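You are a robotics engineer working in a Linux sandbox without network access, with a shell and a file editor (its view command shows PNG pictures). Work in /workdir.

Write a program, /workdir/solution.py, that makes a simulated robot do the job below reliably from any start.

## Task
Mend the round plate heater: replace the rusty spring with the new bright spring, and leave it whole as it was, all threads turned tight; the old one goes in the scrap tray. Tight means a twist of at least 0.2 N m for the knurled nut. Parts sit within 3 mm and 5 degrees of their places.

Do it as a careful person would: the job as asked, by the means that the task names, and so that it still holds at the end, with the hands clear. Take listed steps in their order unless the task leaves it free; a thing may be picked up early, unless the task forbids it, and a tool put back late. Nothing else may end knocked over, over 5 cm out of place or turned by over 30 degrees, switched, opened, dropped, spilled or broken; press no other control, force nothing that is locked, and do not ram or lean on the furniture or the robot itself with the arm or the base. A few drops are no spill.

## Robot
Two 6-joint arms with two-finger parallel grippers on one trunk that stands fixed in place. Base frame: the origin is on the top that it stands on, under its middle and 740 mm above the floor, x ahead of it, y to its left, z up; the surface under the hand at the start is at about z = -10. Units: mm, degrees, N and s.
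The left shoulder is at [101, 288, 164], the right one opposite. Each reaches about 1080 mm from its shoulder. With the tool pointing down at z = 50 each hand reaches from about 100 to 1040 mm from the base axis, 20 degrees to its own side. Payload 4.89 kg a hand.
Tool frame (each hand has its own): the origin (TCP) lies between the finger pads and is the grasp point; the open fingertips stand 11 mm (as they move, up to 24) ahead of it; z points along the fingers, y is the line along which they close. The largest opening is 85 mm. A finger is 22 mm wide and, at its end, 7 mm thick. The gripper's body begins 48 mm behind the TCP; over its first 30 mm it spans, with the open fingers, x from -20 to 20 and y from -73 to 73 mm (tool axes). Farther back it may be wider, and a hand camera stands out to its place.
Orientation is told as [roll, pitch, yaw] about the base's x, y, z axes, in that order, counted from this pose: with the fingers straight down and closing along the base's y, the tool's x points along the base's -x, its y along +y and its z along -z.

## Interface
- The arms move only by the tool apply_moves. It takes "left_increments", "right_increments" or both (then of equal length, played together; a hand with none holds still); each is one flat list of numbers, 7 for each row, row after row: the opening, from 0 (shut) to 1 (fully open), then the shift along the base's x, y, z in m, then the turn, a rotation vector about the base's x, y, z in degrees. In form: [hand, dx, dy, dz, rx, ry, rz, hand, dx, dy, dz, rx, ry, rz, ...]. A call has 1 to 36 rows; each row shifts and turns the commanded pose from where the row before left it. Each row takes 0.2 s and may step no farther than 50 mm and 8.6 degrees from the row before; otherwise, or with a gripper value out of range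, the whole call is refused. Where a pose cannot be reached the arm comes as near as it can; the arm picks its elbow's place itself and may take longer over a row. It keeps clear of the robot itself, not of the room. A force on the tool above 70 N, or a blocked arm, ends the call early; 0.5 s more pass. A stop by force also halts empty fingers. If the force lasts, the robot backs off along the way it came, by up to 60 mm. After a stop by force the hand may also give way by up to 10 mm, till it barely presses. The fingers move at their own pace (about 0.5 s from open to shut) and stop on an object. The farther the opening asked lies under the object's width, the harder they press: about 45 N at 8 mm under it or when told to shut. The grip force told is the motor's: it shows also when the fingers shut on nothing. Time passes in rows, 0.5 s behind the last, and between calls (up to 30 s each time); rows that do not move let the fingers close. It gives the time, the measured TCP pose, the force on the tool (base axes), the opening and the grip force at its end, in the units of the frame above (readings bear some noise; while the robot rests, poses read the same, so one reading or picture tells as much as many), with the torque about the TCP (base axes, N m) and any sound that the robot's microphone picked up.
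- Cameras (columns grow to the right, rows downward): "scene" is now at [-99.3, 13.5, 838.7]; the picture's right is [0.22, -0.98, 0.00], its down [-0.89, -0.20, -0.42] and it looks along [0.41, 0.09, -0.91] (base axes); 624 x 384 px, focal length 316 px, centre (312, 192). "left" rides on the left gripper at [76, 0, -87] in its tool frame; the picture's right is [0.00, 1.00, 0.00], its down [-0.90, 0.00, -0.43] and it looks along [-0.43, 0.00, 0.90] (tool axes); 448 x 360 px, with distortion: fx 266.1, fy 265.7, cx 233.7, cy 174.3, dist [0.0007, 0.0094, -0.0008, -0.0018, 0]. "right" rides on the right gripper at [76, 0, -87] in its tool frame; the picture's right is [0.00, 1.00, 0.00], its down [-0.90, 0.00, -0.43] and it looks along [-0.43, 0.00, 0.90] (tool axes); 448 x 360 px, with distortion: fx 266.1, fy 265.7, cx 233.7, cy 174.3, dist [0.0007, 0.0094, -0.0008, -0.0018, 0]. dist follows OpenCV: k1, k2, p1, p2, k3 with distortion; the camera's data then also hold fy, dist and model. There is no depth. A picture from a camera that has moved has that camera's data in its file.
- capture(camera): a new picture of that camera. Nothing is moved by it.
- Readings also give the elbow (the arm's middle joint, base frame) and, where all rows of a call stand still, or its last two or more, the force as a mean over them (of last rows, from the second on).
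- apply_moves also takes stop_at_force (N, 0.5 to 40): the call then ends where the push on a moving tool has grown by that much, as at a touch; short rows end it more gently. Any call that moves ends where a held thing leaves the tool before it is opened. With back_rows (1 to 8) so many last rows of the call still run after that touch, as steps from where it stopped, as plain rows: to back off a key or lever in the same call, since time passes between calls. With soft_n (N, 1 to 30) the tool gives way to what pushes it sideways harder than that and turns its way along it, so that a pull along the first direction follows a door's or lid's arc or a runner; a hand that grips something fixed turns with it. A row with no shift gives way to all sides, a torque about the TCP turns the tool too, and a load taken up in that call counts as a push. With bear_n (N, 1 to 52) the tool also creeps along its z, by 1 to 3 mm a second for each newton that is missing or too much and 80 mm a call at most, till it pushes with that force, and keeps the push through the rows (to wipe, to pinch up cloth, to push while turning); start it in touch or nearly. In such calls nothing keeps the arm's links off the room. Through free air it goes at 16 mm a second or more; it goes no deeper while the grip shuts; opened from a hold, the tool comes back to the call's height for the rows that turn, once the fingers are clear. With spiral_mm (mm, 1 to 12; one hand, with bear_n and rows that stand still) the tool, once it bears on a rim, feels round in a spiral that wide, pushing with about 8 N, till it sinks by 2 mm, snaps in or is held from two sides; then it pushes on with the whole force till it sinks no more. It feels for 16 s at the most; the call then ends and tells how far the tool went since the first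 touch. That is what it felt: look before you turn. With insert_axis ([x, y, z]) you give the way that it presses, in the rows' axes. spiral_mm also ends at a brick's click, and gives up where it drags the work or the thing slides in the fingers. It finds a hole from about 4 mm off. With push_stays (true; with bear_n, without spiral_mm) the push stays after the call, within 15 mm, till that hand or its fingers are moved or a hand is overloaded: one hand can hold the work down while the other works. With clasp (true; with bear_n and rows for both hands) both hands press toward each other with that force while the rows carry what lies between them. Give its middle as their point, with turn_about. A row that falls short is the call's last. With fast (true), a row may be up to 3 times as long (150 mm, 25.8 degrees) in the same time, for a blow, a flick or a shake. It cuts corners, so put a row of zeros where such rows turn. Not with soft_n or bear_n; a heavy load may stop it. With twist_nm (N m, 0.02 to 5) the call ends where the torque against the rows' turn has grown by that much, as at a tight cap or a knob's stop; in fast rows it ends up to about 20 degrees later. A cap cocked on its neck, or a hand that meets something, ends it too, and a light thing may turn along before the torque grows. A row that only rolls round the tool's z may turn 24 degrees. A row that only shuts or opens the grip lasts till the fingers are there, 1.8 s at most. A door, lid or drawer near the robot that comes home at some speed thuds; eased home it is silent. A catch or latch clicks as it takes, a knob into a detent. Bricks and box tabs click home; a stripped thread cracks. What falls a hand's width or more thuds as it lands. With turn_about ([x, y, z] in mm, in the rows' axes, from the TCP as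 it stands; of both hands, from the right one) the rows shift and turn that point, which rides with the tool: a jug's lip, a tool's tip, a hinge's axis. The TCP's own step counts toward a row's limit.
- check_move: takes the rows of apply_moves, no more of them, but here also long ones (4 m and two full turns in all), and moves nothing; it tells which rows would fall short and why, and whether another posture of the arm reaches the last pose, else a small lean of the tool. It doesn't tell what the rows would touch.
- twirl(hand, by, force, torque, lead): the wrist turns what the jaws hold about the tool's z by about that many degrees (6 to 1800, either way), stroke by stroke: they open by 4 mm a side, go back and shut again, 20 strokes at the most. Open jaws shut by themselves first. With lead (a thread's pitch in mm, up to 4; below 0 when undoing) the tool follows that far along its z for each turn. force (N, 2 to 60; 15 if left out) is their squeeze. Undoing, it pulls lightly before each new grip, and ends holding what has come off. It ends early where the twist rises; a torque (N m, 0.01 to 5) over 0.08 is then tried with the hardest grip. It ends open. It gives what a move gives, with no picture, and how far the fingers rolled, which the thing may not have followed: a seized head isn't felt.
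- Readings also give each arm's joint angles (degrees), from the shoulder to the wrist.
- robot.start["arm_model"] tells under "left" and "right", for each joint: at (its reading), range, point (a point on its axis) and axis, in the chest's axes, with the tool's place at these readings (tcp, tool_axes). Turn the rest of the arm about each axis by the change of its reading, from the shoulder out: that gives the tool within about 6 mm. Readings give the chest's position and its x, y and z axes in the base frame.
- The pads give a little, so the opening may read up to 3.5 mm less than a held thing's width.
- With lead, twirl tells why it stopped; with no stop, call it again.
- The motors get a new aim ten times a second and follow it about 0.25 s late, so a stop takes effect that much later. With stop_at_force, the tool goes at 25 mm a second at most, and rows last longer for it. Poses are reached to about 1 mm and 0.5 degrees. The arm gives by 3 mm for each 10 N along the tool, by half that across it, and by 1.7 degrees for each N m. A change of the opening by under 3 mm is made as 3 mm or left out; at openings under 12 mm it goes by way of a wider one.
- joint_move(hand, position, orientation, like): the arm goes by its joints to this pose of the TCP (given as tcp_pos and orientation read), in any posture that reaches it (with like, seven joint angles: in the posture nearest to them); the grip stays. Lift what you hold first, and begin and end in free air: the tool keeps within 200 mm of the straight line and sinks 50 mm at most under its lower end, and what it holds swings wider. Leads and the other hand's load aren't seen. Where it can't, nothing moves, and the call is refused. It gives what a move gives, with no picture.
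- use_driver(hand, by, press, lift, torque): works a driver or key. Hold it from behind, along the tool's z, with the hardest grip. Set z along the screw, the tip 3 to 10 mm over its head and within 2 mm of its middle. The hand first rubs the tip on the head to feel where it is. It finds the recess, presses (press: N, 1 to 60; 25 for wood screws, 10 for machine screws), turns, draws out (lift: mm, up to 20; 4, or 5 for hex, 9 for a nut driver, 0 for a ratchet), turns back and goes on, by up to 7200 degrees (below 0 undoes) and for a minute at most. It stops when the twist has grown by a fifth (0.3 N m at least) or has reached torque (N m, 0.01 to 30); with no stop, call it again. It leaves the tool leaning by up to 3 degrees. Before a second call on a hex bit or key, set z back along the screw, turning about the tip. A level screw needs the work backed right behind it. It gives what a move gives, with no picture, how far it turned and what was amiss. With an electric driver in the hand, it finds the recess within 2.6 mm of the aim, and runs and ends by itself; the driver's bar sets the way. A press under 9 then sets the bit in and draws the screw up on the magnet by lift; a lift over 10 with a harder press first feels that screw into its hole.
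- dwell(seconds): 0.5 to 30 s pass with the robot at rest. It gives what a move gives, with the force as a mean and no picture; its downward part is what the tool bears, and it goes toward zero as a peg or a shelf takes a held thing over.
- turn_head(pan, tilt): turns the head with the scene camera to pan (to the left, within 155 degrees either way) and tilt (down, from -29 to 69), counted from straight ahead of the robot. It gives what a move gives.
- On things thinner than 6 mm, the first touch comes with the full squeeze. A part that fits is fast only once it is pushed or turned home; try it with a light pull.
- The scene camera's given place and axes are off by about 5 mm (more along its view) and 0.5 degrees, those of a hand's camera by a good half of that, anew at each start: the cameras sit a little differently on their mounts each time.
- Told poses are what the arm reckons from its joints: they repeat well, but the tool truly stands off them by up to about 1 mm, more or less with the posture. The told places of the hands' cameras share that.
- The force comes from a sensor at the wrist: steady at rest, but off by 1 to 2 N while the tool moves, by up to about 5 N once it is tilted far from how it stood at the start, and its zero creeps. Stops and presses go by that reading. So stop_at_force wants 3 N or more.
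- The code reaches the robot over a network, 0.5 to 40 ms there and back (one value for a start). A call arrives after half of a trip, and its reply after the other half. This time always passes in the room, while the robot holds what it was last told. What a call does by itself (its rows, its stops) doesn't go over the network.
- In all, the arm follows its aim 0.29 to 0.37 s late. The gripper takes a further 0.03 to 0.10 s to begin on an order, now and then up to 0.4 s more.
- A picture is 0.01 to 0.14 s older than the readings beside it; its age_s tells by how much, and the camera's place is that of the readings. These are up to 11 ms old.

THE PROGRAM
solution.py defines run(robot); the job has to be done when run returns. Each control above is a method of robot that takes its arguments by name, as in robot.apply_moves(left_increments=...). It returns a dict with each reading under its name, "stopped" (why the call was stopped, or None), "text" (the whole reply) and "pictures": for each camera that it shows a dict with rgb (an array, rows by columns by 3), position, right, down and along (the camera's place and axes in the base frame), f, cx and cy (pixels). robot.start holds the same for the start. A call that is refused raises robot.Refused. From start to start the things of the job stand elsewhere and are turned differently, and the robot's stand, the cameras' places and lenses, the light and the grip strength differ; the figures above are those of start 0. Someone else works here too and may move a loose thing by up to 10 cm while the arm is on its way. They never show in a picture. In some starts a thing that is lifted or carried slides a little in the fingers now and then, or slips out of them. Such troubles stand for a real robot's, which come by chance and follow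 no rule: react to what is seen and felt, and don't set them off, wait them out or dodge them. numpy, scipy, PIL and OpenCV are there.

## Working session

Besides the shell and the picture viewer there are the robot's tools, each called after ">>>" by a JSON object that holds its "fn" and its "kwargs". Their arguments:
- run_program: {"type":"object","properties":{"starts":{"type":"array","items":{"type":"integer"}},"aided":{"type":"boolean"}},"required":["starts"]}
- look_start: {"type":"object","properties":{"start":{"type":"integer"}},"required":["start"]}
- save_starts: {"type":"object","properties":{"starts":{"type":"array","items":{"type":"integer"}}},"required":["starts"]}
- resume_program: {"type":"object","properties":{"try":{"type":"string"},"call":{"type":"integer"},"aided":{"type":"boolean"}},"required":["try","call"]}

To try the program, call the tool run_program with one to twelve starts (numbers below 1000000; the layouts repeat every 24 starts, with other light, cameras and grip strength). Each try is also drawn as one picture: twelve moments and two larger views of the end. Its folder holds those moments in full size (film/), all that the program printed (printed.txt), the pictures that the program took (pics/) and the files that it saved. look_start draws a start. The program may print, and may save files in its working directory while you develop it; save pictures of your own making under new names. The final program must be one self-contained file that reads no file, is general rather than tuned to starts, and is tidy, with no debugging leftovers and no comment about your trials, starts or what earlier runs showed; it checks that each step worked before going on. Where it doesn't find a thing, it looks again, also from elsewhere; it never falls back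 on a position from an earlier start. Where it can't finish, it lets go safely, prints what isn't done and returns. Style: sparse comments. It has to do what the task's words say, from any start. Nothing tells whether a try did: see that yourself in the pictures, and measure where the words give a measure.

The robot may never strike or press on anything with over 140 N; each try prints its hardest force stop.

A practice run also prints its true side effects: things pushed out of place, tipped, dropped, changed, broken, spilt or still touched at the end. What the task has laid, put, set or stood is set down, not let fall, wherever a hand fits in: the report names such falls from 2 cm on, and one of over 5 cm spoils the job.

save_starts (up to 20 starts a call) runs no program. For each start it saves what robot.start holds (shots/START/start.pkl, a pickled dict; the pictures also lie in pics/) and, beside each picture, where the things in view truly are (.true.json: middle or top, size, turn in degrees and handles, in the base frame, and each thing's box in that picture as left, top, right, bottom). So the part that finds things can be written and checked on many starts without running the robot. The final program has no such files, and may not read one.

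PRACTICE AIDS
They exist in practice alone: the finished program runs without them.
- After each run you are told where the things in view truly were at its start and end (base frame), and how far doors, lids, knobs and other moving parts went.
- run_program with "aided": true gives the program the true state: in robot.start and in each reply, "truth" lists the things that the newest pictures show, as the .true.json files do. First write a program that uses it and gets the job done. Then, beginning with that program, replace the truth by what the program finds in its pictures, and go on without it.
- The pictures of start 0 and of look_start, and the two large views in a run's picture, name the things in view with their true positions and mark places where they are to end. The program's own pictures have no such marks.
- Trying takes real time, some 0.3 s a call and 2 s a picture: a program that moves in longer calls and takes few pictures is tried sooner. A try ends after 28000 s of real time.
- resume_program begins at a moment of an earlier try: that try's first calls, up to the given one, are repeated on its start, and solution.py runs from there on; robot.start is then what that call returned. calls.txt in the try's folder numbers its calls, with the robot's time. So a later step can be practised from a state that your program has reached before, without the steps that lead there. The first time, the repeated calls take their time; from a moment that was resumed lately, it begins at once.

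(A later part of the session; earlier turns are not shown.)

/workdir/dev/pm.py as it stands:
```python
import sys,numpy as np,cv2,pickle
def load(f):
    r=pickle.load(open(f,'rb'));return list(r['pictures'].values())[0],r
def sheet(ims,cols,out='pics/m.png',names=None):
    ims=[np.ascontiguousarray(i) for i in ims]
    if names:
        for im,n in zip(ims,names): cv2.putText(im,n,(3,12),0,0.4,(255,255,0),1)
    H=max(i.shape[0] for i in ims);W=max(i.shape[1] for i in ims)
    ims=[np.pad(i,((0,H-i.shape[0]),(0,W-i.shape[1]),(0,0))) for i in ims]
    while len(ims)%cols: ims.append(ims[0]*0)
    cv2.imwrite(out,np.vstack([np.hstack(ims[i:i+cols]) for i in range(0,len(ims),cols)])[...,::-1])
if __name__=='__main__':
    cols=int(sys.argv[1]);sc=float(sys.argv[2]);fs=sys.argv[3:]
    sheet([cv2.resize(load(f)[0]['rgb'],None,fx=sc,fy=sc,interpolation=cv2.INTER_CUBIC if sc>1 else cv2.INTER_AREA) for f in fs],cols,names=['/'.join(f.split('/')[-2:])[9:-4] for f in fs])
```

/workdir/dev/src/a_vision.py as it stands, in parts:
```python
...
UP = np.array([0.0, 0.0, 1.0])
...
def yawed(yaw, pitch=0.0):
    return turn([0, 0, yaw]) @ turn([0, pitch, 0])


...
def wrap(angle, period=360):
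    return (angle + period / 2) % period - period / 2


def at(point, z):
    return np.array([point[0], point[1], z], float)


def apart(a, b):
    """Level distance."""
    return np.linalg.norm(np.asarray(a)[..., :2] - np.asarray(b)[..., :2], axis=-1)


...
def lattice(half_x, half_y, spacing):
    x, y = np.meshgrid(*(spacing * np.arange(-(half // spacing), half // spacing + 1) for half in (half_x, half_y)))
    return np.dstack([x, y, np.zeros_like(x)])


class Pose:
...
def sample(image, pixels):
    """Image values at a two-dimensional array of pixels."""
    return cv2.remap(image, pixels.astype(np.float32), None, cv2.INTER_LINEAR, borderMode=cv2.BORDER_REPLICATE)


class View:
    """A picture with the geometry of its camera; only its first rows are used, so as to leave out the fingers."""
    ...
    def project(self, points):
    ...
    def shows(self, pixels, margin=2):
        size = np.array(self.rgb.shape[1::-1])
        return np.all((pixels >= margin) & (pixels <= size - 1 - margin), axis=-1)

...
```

```bash
cd /workdir && cat dev/src/e_job.py; cat dev/wrap.py dev/x1.py dev/lib.py
```

```text
# The job

TRIES, TIGHT = 5, 0.4


class Mender(Bench):
    def sits(self, part):
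        """Whether a part is seen on its stud or studs."""
        if not part.seat or apart(part.pose.pos, self.heater.pose(part.seat.pos)) > 25:
            return False
        view = self.check_heater()
        seat = self.heater.pose * part.seat
        seen = sightings(view, part.outlines[0], seat.pos + 2 * UP, 5, 0.7 * part.least, part.spacing)
        if not seen or not part.confirm(view, seen[0][1]):
            return False
        part.pose = seat
        return True

    def grips(self, part):
        """Hand poses that would hold a part, best first."""
        if part.lying:
            choices = product((-25, 0, 20, 35, 65), (part.pose.yaw, part.pose.yaw + 180))
        else:
            first = part.pose.yaw + 180 if part is self.bracket else None
            choices = product((0, -15, 15, -25, 30), self.yaws(first))
        lowest = part.pose.pos + (2 - part.radius if part.lying else part.half - part.bite) * UP
        for pitch, yaw in choices:
            axes = yawed(yaw, pitch)
            pad = lowest + PAD * abs(axes[2]).sum() * UP + part.lying * 4 * np.sign(pitch) * yawed(yaw)[:, 0]
            yield Pose(pad + (FINGERTIP - PAD) * axes[:, 2], axes)

    def reach_round(self, part, rise=0.0):
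        goal = self.approach((grip.raised(rise) for grip in self.grips(part)), 2 * part.radius + 16, part)
        if not goal or self.lower(goal) > 3:
            raise Trouble(f"the fingers cannot get round the {part.name}")

    def lift(self, part, screwed=False):
        self.reach_round(part)
        part.grip = self.arm.pose.inverse() * part.pose
        part.grip.pos[1] = 0
        if screwed:
            self.unscrew()
        self.load = part
        self.move(0)
        if self.move(self.arm.aim.raised(2 * part.half + 5), pace=5, stop_at_force=10):
            self.release()
            raise Trouble(f"the {part.name} is stuck")
        self.rise()

    def release(self):
        self.load = None
        if self.arm.width > self.arm.opening + 1:
            self.move(min(OPEN, self.arm.width + 12))
        self.rise()

    def set_down(self, part, spots):
        """Sets the held part on one of the spots: upright if the grip allows, otherwise on its side."""
        axis = part.grip.axes[:, 2]
        upright = wrap(-np.degrees(np.arctan2(axis[0], axis[2])), 180)
        ways = [(upright, part.half)] if -30 < upright < 72 else []
        if part.grip.lean > 20:
            ways.append((wrap(upright + 90, 180), part.radius))

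        def goals():
            for (pitch, rest), spot, yaw in product(ways, spots, self.yaws(self.arm.aim.yaw)):
                axes = yawed(yaw, pitch)
                yield Pose(spot + rest * UP - axes @ part.grip.pos, axes)

        goal = self.approach(goals(), 2 * part.radius + 16)
        if not goal:
            raise Trouble(f"there is no place for the {part.name}")
        if self.lower(goal, beyond=12) > 13:
            self.green &= apart(self.board(BOARD_GRID), part.pose.pos) > 15
            raise Trouble(f"something is in the way of the {part.name}")
        self.release()

    def park(self, part):
        """Sets the held part on a bare stretch of the board nearby."""
        grid = self.board(BOARD_GRID)
        bare = self.green & (self.relief(grid.reshape(-1, 3)) < self.floor + 1).reshape(self.green.shape)
        room = 2 * ndimage.distance_transform_edt(np.pad(bare, 1))[1:-1:12, 1:-1:12]
        spots = grid[::12, ::12][room > part.room]
        costs = apart(spots, part.pose.pos) + apart(spots, self.heater.pose.pos) - room[room > part.room]
        self.set_down(part, spots[costs.argsort()][:25])

    def take(self, part):
        """Ends with a loose part hanging straight down from the fingers."""
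        for _ in range(4):
            self.find(part)
            self.lift(part)
            if part.grip.lean < 5:
                return
            self.park(part)
        raise Trouble(f"the {part.name} does not stay upright")

    def check_grip(self, part, view):
        """Corrects the grip for a part that has slid down the fingers a little."""
        expected = self.arm.pose * part.grip
        seen = sightings(view, part.outlines[0], expected.pos, 8, 0.7 * part.least, part.spacing)
        if not seen:
            raise Trouble(f"the {part.name} has shifted in the fingers")
        slack = (2, 2, 0, 0, 0, part.slack[5])
        pose, _ = fit([view], part.outlines, seen[0][1].third_nearest(expected.yaw), slack)
        top = part.outlines[0].points[0, 2] * UP
        way = self.arm.pose.axes[:, 0]
        ray = pose.pos + top - view.camera.pos
        sunk = (pose.pos - expected.pos) @ way * ray[2] / (ray @ way)
        if not -2.5 < sunk < 4:
            raise Trouble(f"the {part.name} has shifted in the fingers")
        part.grip = self.arm.pose.inverse() * Pose(expected.pos - sunk * UP, pose.axes)

    def stroke(self, way, opening, **options):
        """Turns the nut between the fingers by the wrist's whole range; way 1 undoes it. Tells if it was stopped."""
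        pos, bearing = self.arm.aim.pos, self.arm.bearing(self.arm.aim)
        lowest = self.floor + NUT_TOP - Nut.bite + FINGERTIP
        end = at(pos, max(lowest, pos[2] + way * THREAD_PITCH * ROLL_LIMIT / 180))
        self.move(2 * Nut.radius + 8, Pose(pos, yawed(self.arm.aim.yaw)), Pose(pos, yawed(bearing - way * ROLL_LIMIT)))
        stopped = self.move(opening, Pose(end, yawed(bearing + way * ROLL_LIMIT)), **options)
        if self.arm.width < 2 * Nut.radius - 3.5:
            raise Trouble("the nut is not between the fingers")
        return stopped

    def unscrew(self):
        for count in range(1, 2 * THREAD_TURNS):
            self.stroke(1, 16)
            if count > THREAD_TURNS:
                held = self.arm.aim
                if not self.move(held.raised(4), pace=1, stop_at_force=5):
                    return
                self.move(held)
        raise Trouble("a nut does not come off")

    def snug(self):
        """Turns the nut on in small steps with the hardest grip; tells whether it came to bear the twist."""
        pos, yaw = self.arm.aim.pos, self.arm.aim.yaw
        yaw += 60 * (self.arm.roll(self.arm.aim) < 0)
        self.move(2 * Nut.radius + 8, Pose(pos, yawed(yaw)), 0)
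        twists = [0.0]
        for step in range(1, 31):
            self.move(Pose(pos, yawed(yaw - 2 * step)))
            twists.append(self.arm.reading("ft_torque")[2])
            if min(twists[-2:]) > 0.3 and twists[-1] > TIGHT:
                return True
        return False

    def take_off(self, part):
        seated = self.sits(part)
        if not seated:
            self.find(part)
        self.lift(part, screwed=seated and part in self.nuts)
        self.park(part)

    def pick_rusty(self):
        view = self.check_heater()
        rustiness = [spring.rustiness(view, spring.pose) for spring in self.springs]
        if sum(value > 0.08 for value in rustiness) != 1:
            raise Trouble("the rusty spring was not made out")
        self.old = self.springs[np.argmax(rustiness)]
        self.old.name, self.old.rusty, self.new.seat = "rusty spring", True, self.old.seat

    def in_tray(self, part):
        self.find(part)
        self.find(self.tray)
        local = self.tray.pose.inverse()(part.pose.pos)
        return np.all(abs(local[:2]) < TRAY_HALF - 8) and local[2] < TRAY_RIM + 5

    def scrap(self):
        if not self.sits(self.old) and self.in_tray(self.old):
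            return
        self.lift(self.old)
        self.find(self.tray)
        self.set_down(self.old, self.tray.pose([(x, 0, TRAY_FLOOR) for x in (0, 15, -15)]))
        if not self.in_tray(self.old):
            raise Trouble("the rusty spring is not in the scrap tray")

    def put_on(self, part):
        if self.sits(part):
            return
        self.take(part)
        self.check_grip(part, self.check_heater())
        seat = (self.heater.pose * part.seat).raised(THREAD_TURNS * THREAD_PITCH * (part in self.nuts))
        yaws = [seat.yaw - part.grip.yaw] if part is self.bracket else self.yaws(self.arm.aim.yaw)
        goal = self.approach((Pose(seat.pos - yawed(yaw) @ part.grip.pos, yawed(yaw)) for yaw in yaws), self.arm.width + 12)
        if not goal:
            raise Trouble(f"the place of the {part.name} is out of reach")
        depth = self.floor + STUD_TIP - seat.pos[2] + part.half
        short = self.lower(goal.raised(depth), beyond=depth + 5) + depth
        if 3.5 < short < depth + 4:
            self.move(self.arm.aim, self.arm.aim, bear_n=6, spiral_mm=4)
            short = self.arm.pose.pos[2] - goal.pos[2]
        if not -4.5 < short < depth / 2:
            raise Trouble(f"the {part.name} does not go on")
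        self.release()
        if not self.sits(part):
            raise Trouble(f"the {part.name} is not in its place")

    def screw_on(self, nut):
        self.put_on(nut)
        self.reach_round(nut, rise=THREAD_TURNS * THREAD_PITCH)
        if not any(self.stroke(-1, 21, twist_nm=0.15) and self.snug() for _ in range(THREAD_TURNS + 5)):
            raise Trouble("a nut does not get tight")
        self.release()
        view = self.check_heater()
        pose, _ = fit([view], nut.outlines, nut.pose, (0.3, 0.3, 8, 0, 0, 0))
        if pose.pos[2] > nut.pose.pos[2] + 3:
            raise Trouble("a nut has not run down to the bracket")

    def lay_out(self):
        """Makes sure of the tray and the new spring before anything is taken apart."""
        self.find(self.tray)
        for _ in range(4):
            self.find(self.new)
            if not self.new.lying:
                return
            self.lift(self.new)
            self.park(self.new)
        raise Trouble("the new spring does not stay upright")

    def free_hand(self):
        if self.load:
            self.rise()
            self.park(self.load)
        elif self.board:
            self.release()

    def persist(self, step, *parts):
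        for self.failures in range(TRIES):
            try:
                if self.failures:
                    self.free_hand()
                return step(*parts)
            except (Trouble, self.robot.Refused) as trouble:
                reason = trouble
        raise Trouble(reason)

    def steps(self):
        return [("find the heater", self.survey),
                ("find the scrap tray and the new spring", self.lay_out),
                *((f"take off nut {number}", self.take_off, nut) for number, nut in enumerate(self.nuts, 1)),
                ("take off the bracket", self.take_off, self.bracket),
                ("pick out the rusty spring", self.pick_rusty),
                ("put the rusty spring in the scrap tray", self.scrap),
                ("put on the new spring", self.put_on, self.new),
                ("put back the bracket", self.put_on, self.bracket),
                *((f"screw nut {number} tight", self.screw_on, nut) for number, nut in enumerate(self.nuts, 1))]


def run(robot):
    mender = Mender(robot)
    steps = mender.steps()
    try:
        while steps:
            mender.persist(*steps[0][1:])
            steps.pop(0)
    except Trouble as trouble:
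        print(f"Stopped because {trouble}. Not done: {'; '.join(step[0] for step in steps)}.")


# ---- development logging (not part of the final program)
import pickle as _pk, time as _tm, traceback as _tb
np.set_printoptions(suppress=True, precision=1, linewidth=250)
_LOG = open('log.txt', 'w'); _D = [0]; _N = [0]; _M = [None]; _TRUTH = [[]]; _C = [0]
def _P(*a): print(' ' * _D[0] + ' '.join(map(str, a)), file=_LOG, flush=True)
def _f(x):
    if isinstance(x, Pose):
        return '(%.1f %.1f %.1f|%.1f%s)' % (*x.pos, x.yaw, ' L%.1f' % x.lean if x.lean > .35 else '')
    if isinstance(x, Thing): return x.name
    if isinstance(x, View): return 'v%s' % x.n
    if isinstance(x, (float, np.floating)): return '%.2f' % x
    if isinstance(x, np.ndarray): return '[' + ' '.join('%.1f' % v for v in x.ravel()[:3]) + ']'
    if isinstance(x, (list, tuple)): return '[' + ','.join(_f(v) for v in x[:4]) + ']'
    if isinstance(x, (int, str, bool, np.bool_)) or x is None: return str(x)
    return getattr(x, '__name__', '.')
def _trace(cls, name):
    old = getattr(cls, name)
    def new(self, *a, **k):
        _M[0] = self
        _P('>', name, *map(_f, a)); _D[0] += 1
        try: r = old(self, *a, **k)
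        except Exception as e:
            _D[0] -= 1; _P('!', name, repr(e)); raise
        _D[0] -= 1
        extra = ''
        if a and isinstance(a[0], Thing) and a[0].pose:
            t = a[0]; extra = _f(t.pose)
            key = {'heat': 'round', 'knur': 'knurl', 'brac': 'spring b', 'new ': 'bright', 'rust': 'rusty', 'scra': 'scrap'}.get(t.name[:4], 'x')
            near = sorted((x for x in _TRUTH[0] if x['name'].startswith(key)), key=lambda x: apart(x.get('centre', x.get('top')), t.pose.pos))
            if near and name in ('find', 'sits', 'check_grip'): extra += ' true %s %s/%s' % (near[0].get('centre', near[0].get('top')), near[0]['yaw'], near[0].get('tilt'))
            if name in ('check_grip', 'lift'): extra += ' grip ' + _f(t.grip)
        if name == 'survey': extra = 'mount %s %s heater %s board %s bias %s' % (self.mount.pos, Rotation.from_matrix(self.mount.axes).as_rotvec(degrees=True), _f(self.heater.pose), _f(self.board), _f(self.bias))
        _P('<', name, _f(r) if r is not None else '', extra)
        return r
    setattr(cls, name, new)
for _n in 'survey scan_room feel_height calibrate find check_heater sits lift park set_down take check_grip unscrew snug take_off pick_rusty scrap put_on screw_on lay_out lower'.split():
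    if hasattr(Mender, _n): _trace(Mender, _n)
def _wrapf(name):
    old = globals()[name]
    def new(*a, **k):
        r = old(*a, **k)
        if r: _P('.', name, _f(a[0]), 'coils' if a[1] is COILS else '', _f(r))
        return r
    globals()[name] = new
_wrapf('fit'); _wrapf('sightings')
_vi = View.__init__
def _vinit(self, *a, **k): _vi(self, *a, **k); self.n = _N[0]
View.__init__ = _vinit
_am = Arm.move
def _amove(self, *steps, **k):
    r = _am(self, *steps, **k)
    _P('m#%d t%.0f' % (_C[0], self.reply['time_s']), *map(_f, steps[-2:]), ''.join('%s=%s ' % (n[:4], v) for n, v in k.items()) + '->', _f(self.pose), 'F', _f(self.reading('wrist_force')), 'T%.2f w%.1f' % (self.reading('ft_torque')[2], self.width), (r or '').replace('stopped in ', '').replace('(left hand): ', '')[:70])
    return r
Arm.move = _amove
class _Robot:
    def __init__(s, r): s.r = r; s.checks = 0
    def __getattr__(s, n):
        v = getattr(s.r, n)
        if n in ('start', 'Refused'): return v
        def call(**k):
            r = v(**k); _C[0] += 1
            if n == 'check_move' and 'fall short' in r['text']: s.checks += 1
            if n == 'capture':
                _N[0] += 1; _TRUTH[0] = r.get('truth', []); m = _M[0]
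                pp = lambda p: p and (p.pos, p.axes)
                _pk.dump(dict(pictures=r['pictures'], truth=_TRUTH[0], mount=pp(m.mount), hand=pp(m.arm.pose), board=pp(m.board), heater=pp(m.heater.pose), tray=pp(m.tray.pose),
                              parts=[pp(p.pose) for p in m.parts], load=m.load and m.parts.index(m.load), grip=m.load and pp(m.load.grip)), open('v%03d.pkl' % _N[0], 'wb'))
            return r
        return call
_run = run
def run(robot):
    t0 = _tm.time(); r = _Robot(robot)
    try: (globals().get('_experiment') or _run)(r)
    except Exception: _P(_tb.format_exc()); print(_tb.format_exc()[-150:])
    print('real %.0f s, %d calls, %d pictures, %d refusals' % (_tm.time() - t0, _C[0], _N[0], r.checks))
def _experiment(robot):
    m = Mender(robot)
    m.survey()
    m.lay_out()
    m.take(m.new)
    m.check_grip(m.new, m.check_heater())
    m.park(m.new)
import sys,glob,pickle,json,os,time
sys.path.insert(0,'/workdir/dev')
from pm import load,sheet
for _f in sorted(glob.glob('/workdir/dev/src/*.py')): exec(compile(open(_f).read(),_f,'exec'))
np.set_printoptions(suppress=True,precision=2,linewidth=200)
def draw(v,outline,pose,sc=1,im=None,col=(255,0,255)):
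    if im is None: im=cv2.resize(v.rgb.clip(0,255).astype(np.uint8),None,fx=sc,fy=sc,interpolation=cv2.INTER_CUBIC)
    if outline is not None:
        for p in (v.project(pose(outline.points))+.5)*sc-.5:
            if 0<=p[0]<im.shape[1]-1 and 0<=p[1]<im.shape[0]-1: im[int(round(p[1])),int(round(p[0]))]=col
    return im
def T0(s): return json.load(open(f'/workdir/shots/{s}/pics/000_scene.true.json'))['things']
def named(T,n): return [t for t in T if t['name'].startswith(n)]
cal9=pickle.load(open('/workdir/dev/cal9.pkl','rb'))
def V9(s,n,rows=200):
    x=cal9[s][0];p,r=load(glob.glob(f'/workdir/runs/009_start{s}/{n}_*')[0]);v=View(p,Pose(x[:3],turn(x[3:])),rows);v.r=r;return v
def H9(s): return Pose(cal9[s][1]-[0,0,82],cal9[s][2])
def rep(S,c):
    hit=[x for x in S if apart(x[1].pos,c)<15];miss=[x for x in S if apart(x[1].pos,c)>=15]
    return ('%.2f e%.1f'%(hit[0][0],apart(hit[0][1].pos,c)) if hit else 'none')+'/%.2f'%(miss[0][0] if miss else 0)
```

```bash
cd /workdir && ls runs | tail -40 | tr '\n' ' '; ls runs/013_start11 runs/013_start9 runs/008_start11 runs/008_start12 | tr '\n' ' '; cat dev/pm.py; cat dev/t7.py | head -40
```

```text
003_start19 004_start0 005_start0 006_start0 008_start11 008_start12 008_start6 008_start9 009_start0 009_start10 009_start16 009_start2 009_start21 009_start23 009_start3 009_start5 009_start7 009_start8 012_start1 012_start11 012_start12 012_start18 012_start20 012_start2036 012_start22 012_start480014 012_start6 012_start9 013_start11 013_start9 runs/008_start11: calls.txt film film.png p0.pkl p1.pkl p2.pkl pics printed.txt solution.py  runs/008_start12: calls.txt film film.png p0.pkl p1.pkl p2.pkl pics printed.txt solution.py  runs/013_start11: calls.txt film film.png log.txt pics printed.txt solution.py v001.pkl v002.pkl v003.pkl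 v004.pkl v005.pkl v006.pkl v007.pkl v008.pkl v009.pkl v010.pkl v011.pkl v012.pkl v013.pkl v014.pkl  runs/013_start9: calls.txt film film.png log.txt pics printed.txt solution.py v001.pkl v002.pkl v003.pkl v004.pkl v005.pkl v006.pkl v007.pkl v008.pkl v009.pkl v010.pkl v011.pkl v012.pkl v013.pkl v014.pkl v015.pkl v016.pkl v017.pkl v018.pkl v019.pkl v020.pkl v021.pkl v022.pkl v023.pkl v024.pkl v025.pkl v026.pkl import sys,numpy as np,cv2,pickle
def load(f):
    r=pickle.load(open(f,'rb'));return list(r['pictures'].values())[0],r
def sheet(ims,cols,out='pics/m.png',names=None):
    ims=[np.ascontiguousarray(i) for i in ims]
    if names:
        for im,n in zip(ims,names): cv2.putText(im,n,(3,12),0,0.4,(255,255,0),1)
    H=max(i.shape[0] for i in ims);W=max(i.shape[1] for i in ims)
    ims=[np.pad(i,((0,H-i.shape[0]),(0,W-i.shape[1]),(0,0))) for i in ims]
    while len(ims)%cols: ims.append(ims[0]*0)
    cv2.imwrite(out,np.vstack([np.hstack(ims[i:i+cols]) for i in range(0,len(ims),cols)])[...,::-1])
if __name__=='__main__':
    cols=int(sys.argv[1]);sc=float(sys.argv[2]);fs=sys.argv[3:]
    sheet([cv2.resize(load(f)[0]['rgb'],None,fx=sc,fy=sc,interpolation=cv2.INTER_CUBIC if sc>1 else cv2.INTER_AREA) for f in fs],cols,names=['/'.join(f.split('/')[-2:])[9:-4] for f in fs])
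from lib import *
class R:
    class Refused(Exception): pass
    def __init__(s,d): s.start=d;s.n=0
    def capture(s,camera): return s.start
    def turn_head(s,**k): s.n+=1
    def check_move(s,**k): return {'text':''}
for s in [0,1,4,7,9,12,17,18,19,22,2036,480014]:
    d=pickle.load(open(f'shots/{s}/start.pkl','rb'));T=T0(s)
    r=R(d);m=Mender(r);t=time.time();m.scan_room()
    c=np.mean([t['centre'] for t in named(T,'knur')],axis=0);b=named(T,'green')
    print(s,r.n,m.board.pos,round(m.board.yaw,1),b and (b[0]['centre'],b[0]['yaw']+90),apart(m.heater.pose.pos,c).round(),m.tray.pose and m.tray.pose.pos,round(time.time()-t,1), round(sightings(View(d['pictures']['scene']), BOARD_EDGE, np.zeros(3), 600, 0.25, 8)[0][0],2))
    print('   ',m.arm.bearing(m.arm.pose),d['left_joint angles'][0],m.idle.bearing(m.idle.pose),d['right_joint angles'][0])
t=time.time();print(m.route(Pose(at(m.heater.pose.pos,150))),time.time()-t)
```

```bash
cd /workdir && python3 - <<'E'
import pickle
d=pickle.load(open('runs/013_start11/v014.pkl','rb'))
for t in d['truth']: print(t)
print({k:v for k,v in d['pictures']['left'].items() if k!='rgb'})
E
sed -n '/lay_out/,$p' runs/013_start11/log.txt | cut -c1-220 | head -50
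```

```text
{'name': 'round plate heater', 'centre': [348.0, 88.0, 40.0], 'size': [150.0, 160.0, 79.0], 'yaw': -128.0, 'tilt': 0, 'foot_top_z': [0.0, 79.0]}
{'name': 'bright spring', 'centre': [143.0, 177.0, 0.0], 'size': [19.0, 18.0, 32.0], 'yaw': -104.0, 'tilt': 90, 'foot_top_z': [-12.0, 12.0]}
{'name': 'bright spring', 'centre': [337.0, 39.0, 44.0], 'size': [19.0, 18.0, 32.0], 'yaw': -128.0, 'tilt': 0, 'foot_top_z': [28.0, 60.0]}
{'name': 'bright spring', 'centre': [392.0, 111.0, 44.0], 'size': [19.0, 18.0, 32.0], 'yaw': -128.0, 'tilt': 0, 'foot_top_z': [28.0, 60.0]}
{'name': 'spring bracket', 'centre': [333.0, 99.0, 79.0], 'size': [113.0, 102.0, 38.0], 'yaw': -128.0, 'tilt': 0, 'foot_top_z': [60.0, 98.0]}
{'name': 'knurled nut', 'centre': [303.0, 123.0, 74.0], 'size': [26.0, 26.0, 16.0], 'yaw': -128.0, 'tilt': 0, 'foot_top_z': [66.0, 82.0]}
{'name': 'knurled nut', 'centre': [337.0, 39.0, 74.0], 'size': [26.0, 26.0, 16.0], 'yaw': -128.0, 'tilt': 0, 'foot_top_z': [66.0, 82.0]}
{'name': 'knurled nut', 'centre': [392.0, 111.0, 74.0], 'size': [26.0, 26.0, 16.0], 'yaw': -128.0, 'tilt': 0, 'foot_top_z': [66.0, 82.0]}
{'name': 'rusty spring', 'centre': [303.0, 123.0, 44.0], 'size': [19.0, 18.0, 32.0], 'yaw': -128.0, 'tilt': 0, 'foot_top_z': [28.0, 60.0]}
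{'name': 'scrap tray', 'top': [111.0, 95.0, 0.0], 'size': [104.0, 79.0], 'yaw': -106.0}
{'name': 'scrap tray', 'centre': [110.0, 95.0, 8.0], 'size': [110.0, 85.0, 25.0], 'yaw': -106.0, 'tilt': 6, 'foot_top_z': [-9.0, 26.0]}
{'name': 'green project board', 'centre': [318.0, 70.0, 2.0], 'size': [740.0, 340.0, 23.0], 'yaw': -103.0, 'tilt': 0, 'foot_top_z': [-9.0, 14.0]}
{'name': 'leaflet', 'centre': [602.0, 26.0, 123.0], 'size': [420.0, 193.0, 265.0], 'yaw': -102.0, 'tilt': 0, 'foot_top_z': [-9.0, 256.0]}
{'position': array([133.4, 188.7, 236.7]), 'right': array([ 0.6158,  0.7879, -0.0028]), 'down': array([ 0.7122, -0.5552,  0.4297]), 'along': array([ 0.337 , -0.2665, -0.903 ]), 'f': 266.1, 'cx': 233.7, 'cy': 174.3, 'fy': 265.7, 'dist': array([ 0.0007,  0.0094, -0.0008, -0.0018,  0.    ]), 'model': 'radial', 'age_s': 0.039}
> lay_out
 > find scrap tray
  m#38 t47 (110.7 95.5 149.4|-38.0) 85 -> (110.8 96.4 149.1|-38.0) F [0.1 -0.5 0.1] T0.01 w85.1 
  . sightings v11  [[0.94,(108.7 95.5 -3.6|75.0)]]
  m#41 t49 (126.2 81.9 149.4|-38.0) 85 -> (126.5 82.0 149.1|-38.0) F [-0.6 -0.6 0.3] T0.00 w85.1 
  . sightings v12  [[0.93,(108.4 96.2 -3.6|75.0)]]
  . fit [v11,v12]  [(109.3 95.9 -9.6|74.5),0.55]
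 < find  (109.3 95.9 -9.6|74.5) true [110.0, 95.0, 8.0] -106.0/6
 > find new spring
  m#44 t51 (171.9 45.4 149.4|-38.0) 85 -> (172.1 45.3 149.5|-38.0) F [0.4 -0.3 0.0] T-0.01 w85.1 
  . sightings v13 coils [[0.40,(152.9 170.4 5.7|168.0)],[0.39,(134.9 149.4 5.7|78.0)],[0.36,(121.9 31.4 5.7|66.0)]]
  . sightings v13 coils [[0.40,(143.9 138.4 36.7|84.0)]]
  . sightings v13 coils [[0.38,(327.9 41.4 56.7|168.0)],[0.37,(139.9 131.4 56.7|78.0)]]
  . sightings v13  [[0.59,(310.9 44.4 83.4|0.0)]]
  . sightings v13 coils [[0.37,(135.9 128.4 76.7|78.0)],[0.35,(300.9 47.4 76.7|162.0)]]
  m#47 t54 (193.5 141.7 149.4|-38.0) 85 -> (193.0 141.5 149.7|-38.0) F [0.4 0.0 0.4] T-0.01 w85.1 
  . sightings v14 coils [[0.47,(145.0 176.5 5.7|162.0)]]
 < find  (145.4 176.2 -0.3|162.0 L90.0) true [143.0, 177.0, 0.0] -104.0/90
 > lift new spring
  m#52 t60 (145.4 176.2 149.4|162.0) 34.50 -> (145.6 176.6 148.9|162.1) F [-0.2 -1.0 -0.4] T0.01 w34.3 
  > lower (145.4 176.2 16.4|162.0)
   m#53 t66 (145.4 176.2 24.4|162.0) pace=5 stop=4 -> (145.4 176.1 24.6|162.1) F [0.3 0.2 0.3] T0.00 w34.3 
   m#54 t68 (145.4 176.2 16.4|162.0) pace=2 stop=4 -> (145.8 175.8 16.8|162.1) F [-0.8 -0.2 1.1] T-0.01 w34.3 
  < lower 0.40 
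  m#55 t69 0 -> (145.8 175.8 16.7|162.1) F [-1.6 0.0 3.9] T0.00 w18.8 
  m#56 t71 (145.4 176.2 53.4|162.0) pace=5 stop=10 -> (145.2 176.3 53.5|162.1) F [-0.1 -0.6 -0.5] T-0.01 w18.8 
  m#57 t73 (145.4 176.2 149.4|162.0) pace=25 -> (144.6 176.5 149.4|162.1) F [0.4 -0.2 -0.6] T-0.01 w18.8 
 < lift  (144.1 176.7 132.3|162.0 L90.0) grip (0.5 0.0 -17.1|-0.1 L90.0)
 > park new spring
  > set_down new spring [235.3 151.7 -0.6]
  ! set_down TypeError("can't multiply sequence by non-int of type 'numpy.bool'")
 ! park TypeError("can't multiply sequence by non-int of type 'numpy.bool'")
! lay_out TypeError("can't multiply sequence by non-int of type 'numpy.bool'")
Traceback (most recent call last):
  File "solution.py", line 1036, in run
    try: (globals().get('_experiment') or _run)(r)
         ~~~~~~~~~~~~~~~~~~~~~~~~~~~~~~~~~~~~~~^^^
  File "solution.py", line 1042, in _experiment
    m.lay_out()
    ~~~~~~~~~^^
  File "solution.py", line 984, in new
    try: r = old(self, *a, **k)
             ~~~^^^^^^^^^^^^^^^
  File "solution.py", line 921, in lay_out
    self.park(self.new)
    ~~~~~~~~~^^^^^^^^^^
  File "solution.py", line 984, in new
    try: r = old(self, *a, **k)
             ~~~^^^^^^^^^^^^^^^
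  File "solution.py", line 789, in park
```

```bash
cd /workdir && cat > dev/t8.py <<'E'
from lib import *
ims=[];names=[]
fs=sorted(glob.glob('runs/013_start11/v0*.pkl')+glob.glob('runs/012_start1[12]/v0*.pkl')+glob.glob('runs/012_start20*/v0*.pkl')+glob.glob('runs/008_start1[12]/p?.pkl'))
for f in fs:
    p,r=load(f)
    if 'scene' in r['pictures']: continue
    T=[t for t in r.get('truth',[]) if t['name']=='bright spring' and t['tilt']>45]
    if not T: continue
    m=r.get('mount');v=View(p,m and Pose(*m))
    c=np.array(T[0]['centre']);px=v.project(c)
    if not v.shows(px,10): continue
    im=cv2.getRectSubPix(np.ascontiguousarray(p['rgb']),(70,70),tuple(map(float,px)))
    ims.append(cv2.resize(im,None,fx=3.5,fy=3.5,interpolation=cv2.INTER_CUBIC));names.append(f[5:-4].replace('start','')+' %d'%np.linalg.norm(c-v.camera.pos))
sheet(ims[:24],6,names=names);print(len(ims))
E
PYTHONPATH=dev python3 dev/t8.py
```

```text
Traceback (most recent call last):
  File "/workdir/dev/t8.py", line 1, in <module>
    from lib import *
  File "/workdir/dev/lib.py", line 3, in <module>
    from pm import load,sheet
  File "/workdir/dev/pm.py", line 1, in <module>
    import sys,numpy as np,cv2,pickle
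ModuleNotFoundError: No module named 'cv2'
```

View /workdir/pics/m.png

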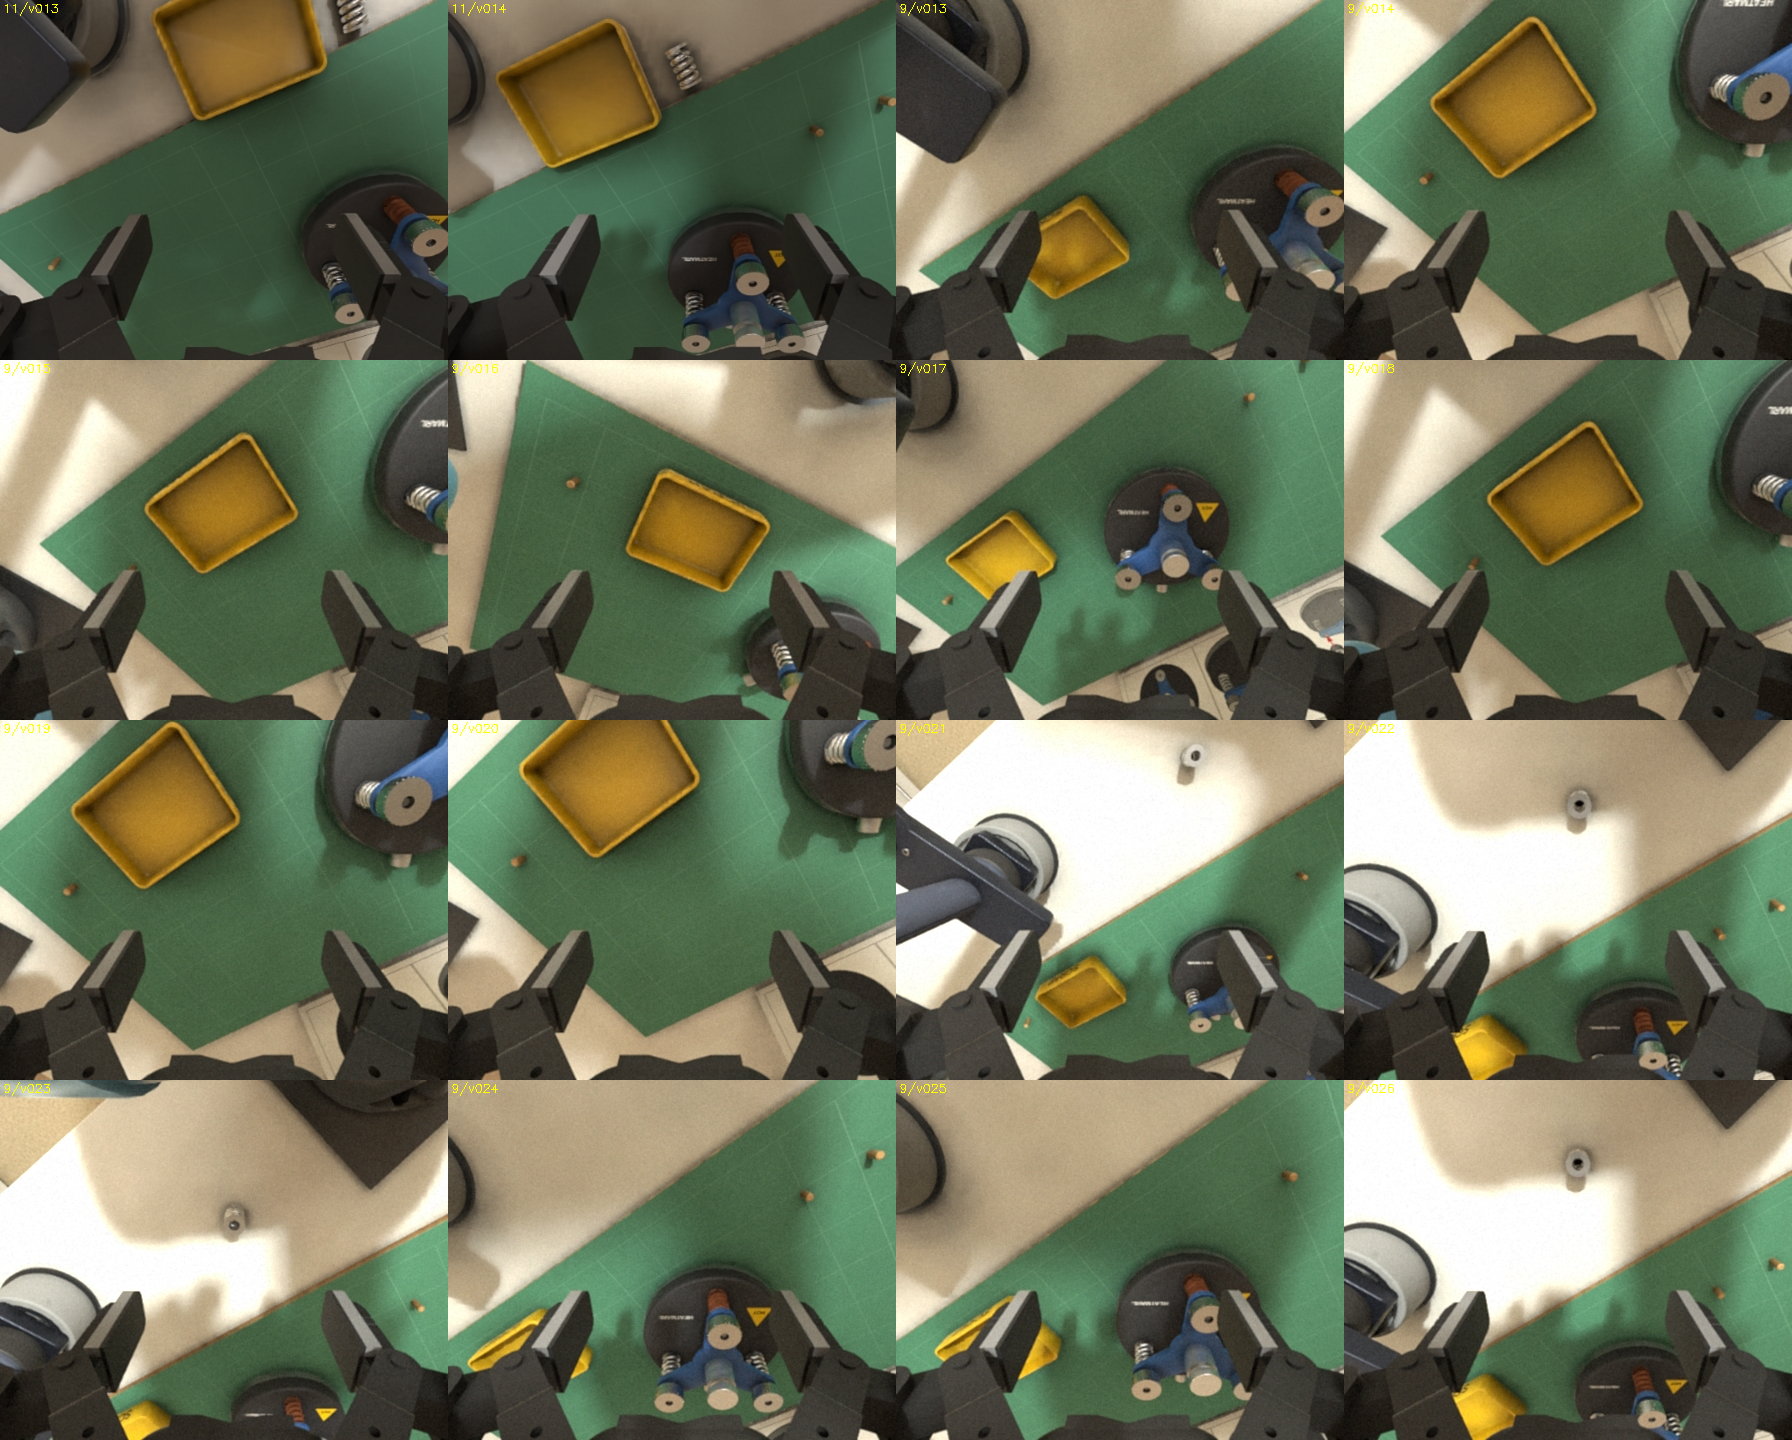

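```bash
cd /workdir && python3 dev/t8.py
```

```text
23
```

View /workdir/pics/m.png

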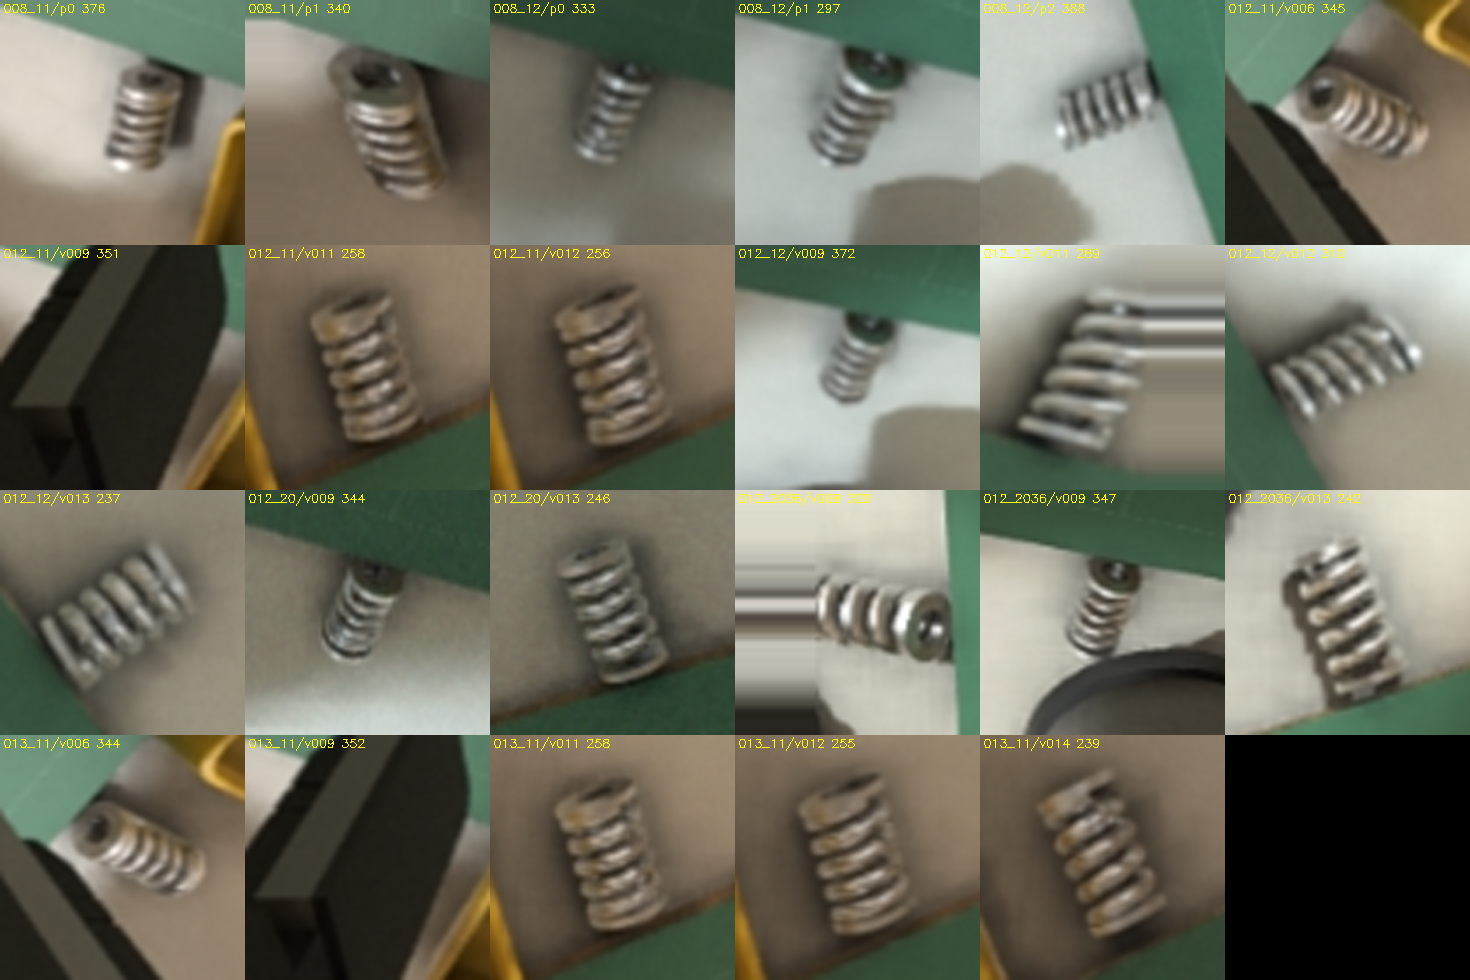

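```bash
cd /workdir && cat > dev/t9.py <<'E'
from lib import *
def gab(v,centre,reach,pitch=6.6,hx=14,hy=6,sig=3,slant=0,noise=3):
    size=18
    grid=centre+lattice(reach+size,reach+size,1)
    pixels=v.project(grid+6*UP)
    g=sample(v.layers['any'],pixels)[...,0].copy()
    d=(g-cv2.GaussianBlur(g,(0,0),sig))*v.shows(pixels)
    d=d.astype(np.float32)
    best=np.zeros(g.shape);yaws=best.copy()
    for yaw in range(0,180,6):
        x,y,_=np.moveaxis(lattice(size,size,1)@yawed(yaw),2,0)
        w=((abs(x)<hx)&(abs(y)<hy)).astype(np.float32);w/=w.sum()
        ph=2*np.pi*(x+slant*y)/pitch
        sc=np.hypot(*(cv2.filter2D(d,-1,w*f(ph)) for f in (np.cos,np.sin)))/np.sqrt(abs(cv2.filter2D(d*d,-1,w))+noise**2)*2**.5
        yaws=np.where(sc>best,yaw,yaws);best=np.maximum(best,sc)
    peaks=(best>.2)&(best==ndimage.maximum_filter(best,2*size))
    return sorted([(s,Pose(p,yawed(y))) for s,p,y in zip(best[peaks],grid[peaks],yaws[peaks])],key=lambda x:-x[0])
fs=sorted(glob.glob('runs/013_start11/v0*.pkl')+glob.glob('runs/012_start1[12]/v0*.pkl')+glob.glob('runs/012_start20*/v0*.pkl')+glob.glob('runs/008_start1[12]/p?.pkl'))
D=[]
for f in fs:
    p,r=load(f)
    if 'scene' in r['pictures']: continue
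    T=[t for t in r.get('truth',[]) if t['name']=='bright spring' and t['tilt']>45]
    if not T: continue
    m=r.get('mount');v=View(p,m and Pose(*m))
    c=np.array(T[0]['centre']);px=v.project(c)
    if not v.shows(px,10) or '11/v009' in f: continue
    D.append((f,v,c,T[0]['yaw']))
if __name__=='__main__':
  for f,v,c,y in D:
    o=f[5:-4]
    for pitch in (5.8,6.2,6.6,7,7.4):
        S=gab(v,c,10,pitch)
        o+=' %.2f'%(S[0][0] if S else 0)
    S=gab(v,c,10);e=(S[0][1].pos-c)@yawed(y+90)
    ray=c-v.camera.pos
    print(o,e[:2],wrap(S[0][1].yaw-y-90,180).__round__(),'obl',(ray@yawed(y+90)/ray[2])[:2])
  out=[]
  for f in sorted(glob.glob('runs/013_start*/v0[12]*.pkl')+glob.glob('runs/012_start*/v01[03].pkl')):
    p,r=load(f);m=r.get('mount');v=View(p,m and Pose(*m));h=Pose(*r['hand']).pos
    T=[t['centre'] for t in r['truth'] if t['name']=='bright spring' and t['tilt']>45]
    S=[x for x in gab(v,at(h,3),180) if not T or apart(x[1].pos,T[0])>20]
    out.append('%.2f@%d'%(S[0][0],apart(S[0][1].pos,r['heater'][0])))
  print(*out)
E
python3 dev/t9.py
```

```text
008_start11/p0 0.59 0.65 0.61 0.49 0.56 [ 0.97 -3.88] 2 obl [ 0.75 -0.4 ]
008_start11/p1 0.74 0.75 0.60 0.53 0.49 [-5.58 -6.54] 14 obl [ 1.21 -0.47]
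008_start12/p0 0.66 0.64 0.64 0.62 0.53 [-10.02  -0.75] 10 obl [-0.59 -0.23]
008_start12/p1 0.65 0.70 0.65 0.54 0.51 [-8.69 -2.55] -2 obl [-1.   -0.39]
008_start12/p2 0.83 0.84 0.76 0.66 0.69 [ -6.61 -14.37] -2 obl [-0.17 -1.16]
012_start11/v006 0.73 0.80 0.71 0.60 0.56 [-5.1  -4.36] 8 obl [ 1.02 -0.32]
012_start11/v011 0.79 0.85 0.77 0.64 0.58 [-4.85 -1.21] 2 obl [-0.35 -0.25]
012_start11/v012 0.76 0.83 0.76 0.62 0.57 [-4.85 -1.21] 2 obl [-0.27 -0.28]
012_start12/v009 0.52 0.57 0.52 0.43 0.41 [-9.15 -5.68] -14 obl [-1.18 -0.34]
012_start12/v011 0.90 0.91 0.87 0.78 0.74 [-6.95  4.87] 4 obl [-0.09  0.71]
012_start12/v012 0.83 0.86 0.82 0.73 0.67 [-5.27  1.1 ] 10 obl [-0.27  0.81]
012_start12/v013 0.85 0.90 0.84 0.72 0.66 [-6.08 -0.06] 10 obl [0.01 0.13]
012_start20/v009 0.65 0.64 0.64 0.56 0.53 [-4.89 -1.43] 5 obl [-1.   -0.36]
012_start20/v013 0.87 0.88 0.85 0.78 0.72 [-5.98 -0.52] 5 obl [ 0.28 -0.17]
012_start2036/v008 0.66 0.70 0.66 0.60 0.57 [-6.8 -2.6] -7 obl [-0.76 -0.5 ]
012_start2036/v009 0.64 0.67 0.58 0.45 0.47 [-7.62 -4.68] -13 obl [-1.02 -0.34]
012_start2036/v013 0.82 0.86 0.81 0.74 0.69 [-7.06  0.39] 11 obl [ 0.07 -0.15]
013_start11/v006 0.71 0.77 0.70 0.59 0.61 [-5.34 -3.39] 2 obl [ 1.02 -0.33]
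013_start11/v011 0.78 0.82 0.74 0.64 0.57 [-5.09 -0.24] 2 obl [-0.35 -0.24]
013_start11/v012 0.80 0.86 0.77 0.62 0.57 [-5.09 -0.24] 2 obl [-0.27 -0.29]
013_start11/v014 0.80 0.84 0.75 0.64 0.64 [-5.09 -0.24] 2 obl [-0.06  0.03]
0.60@23 0.51@60 0.62@214 0.63@62 0.56@23 0.55@350 0.62@18 0.64@17 0.60@22 0.49@279 0.61@17 0.62@63 0.66@280 0.46@186 0.62@27 0.50@224 0.60@25 0.59@71 0.67@16 0.47@231 0.63@213 0.66@373 0.65@376 0.53@354 0.53@303 0.65@16 0.53@70 0.54@70 0.46@266 0.54@233 0.59@42 0.50@294 0.51@70 0.49@66 0.48@82 0.51@270 0.64@383 0.50@272 0.50@157 0.49@78 0.59@76 0.50@265
```

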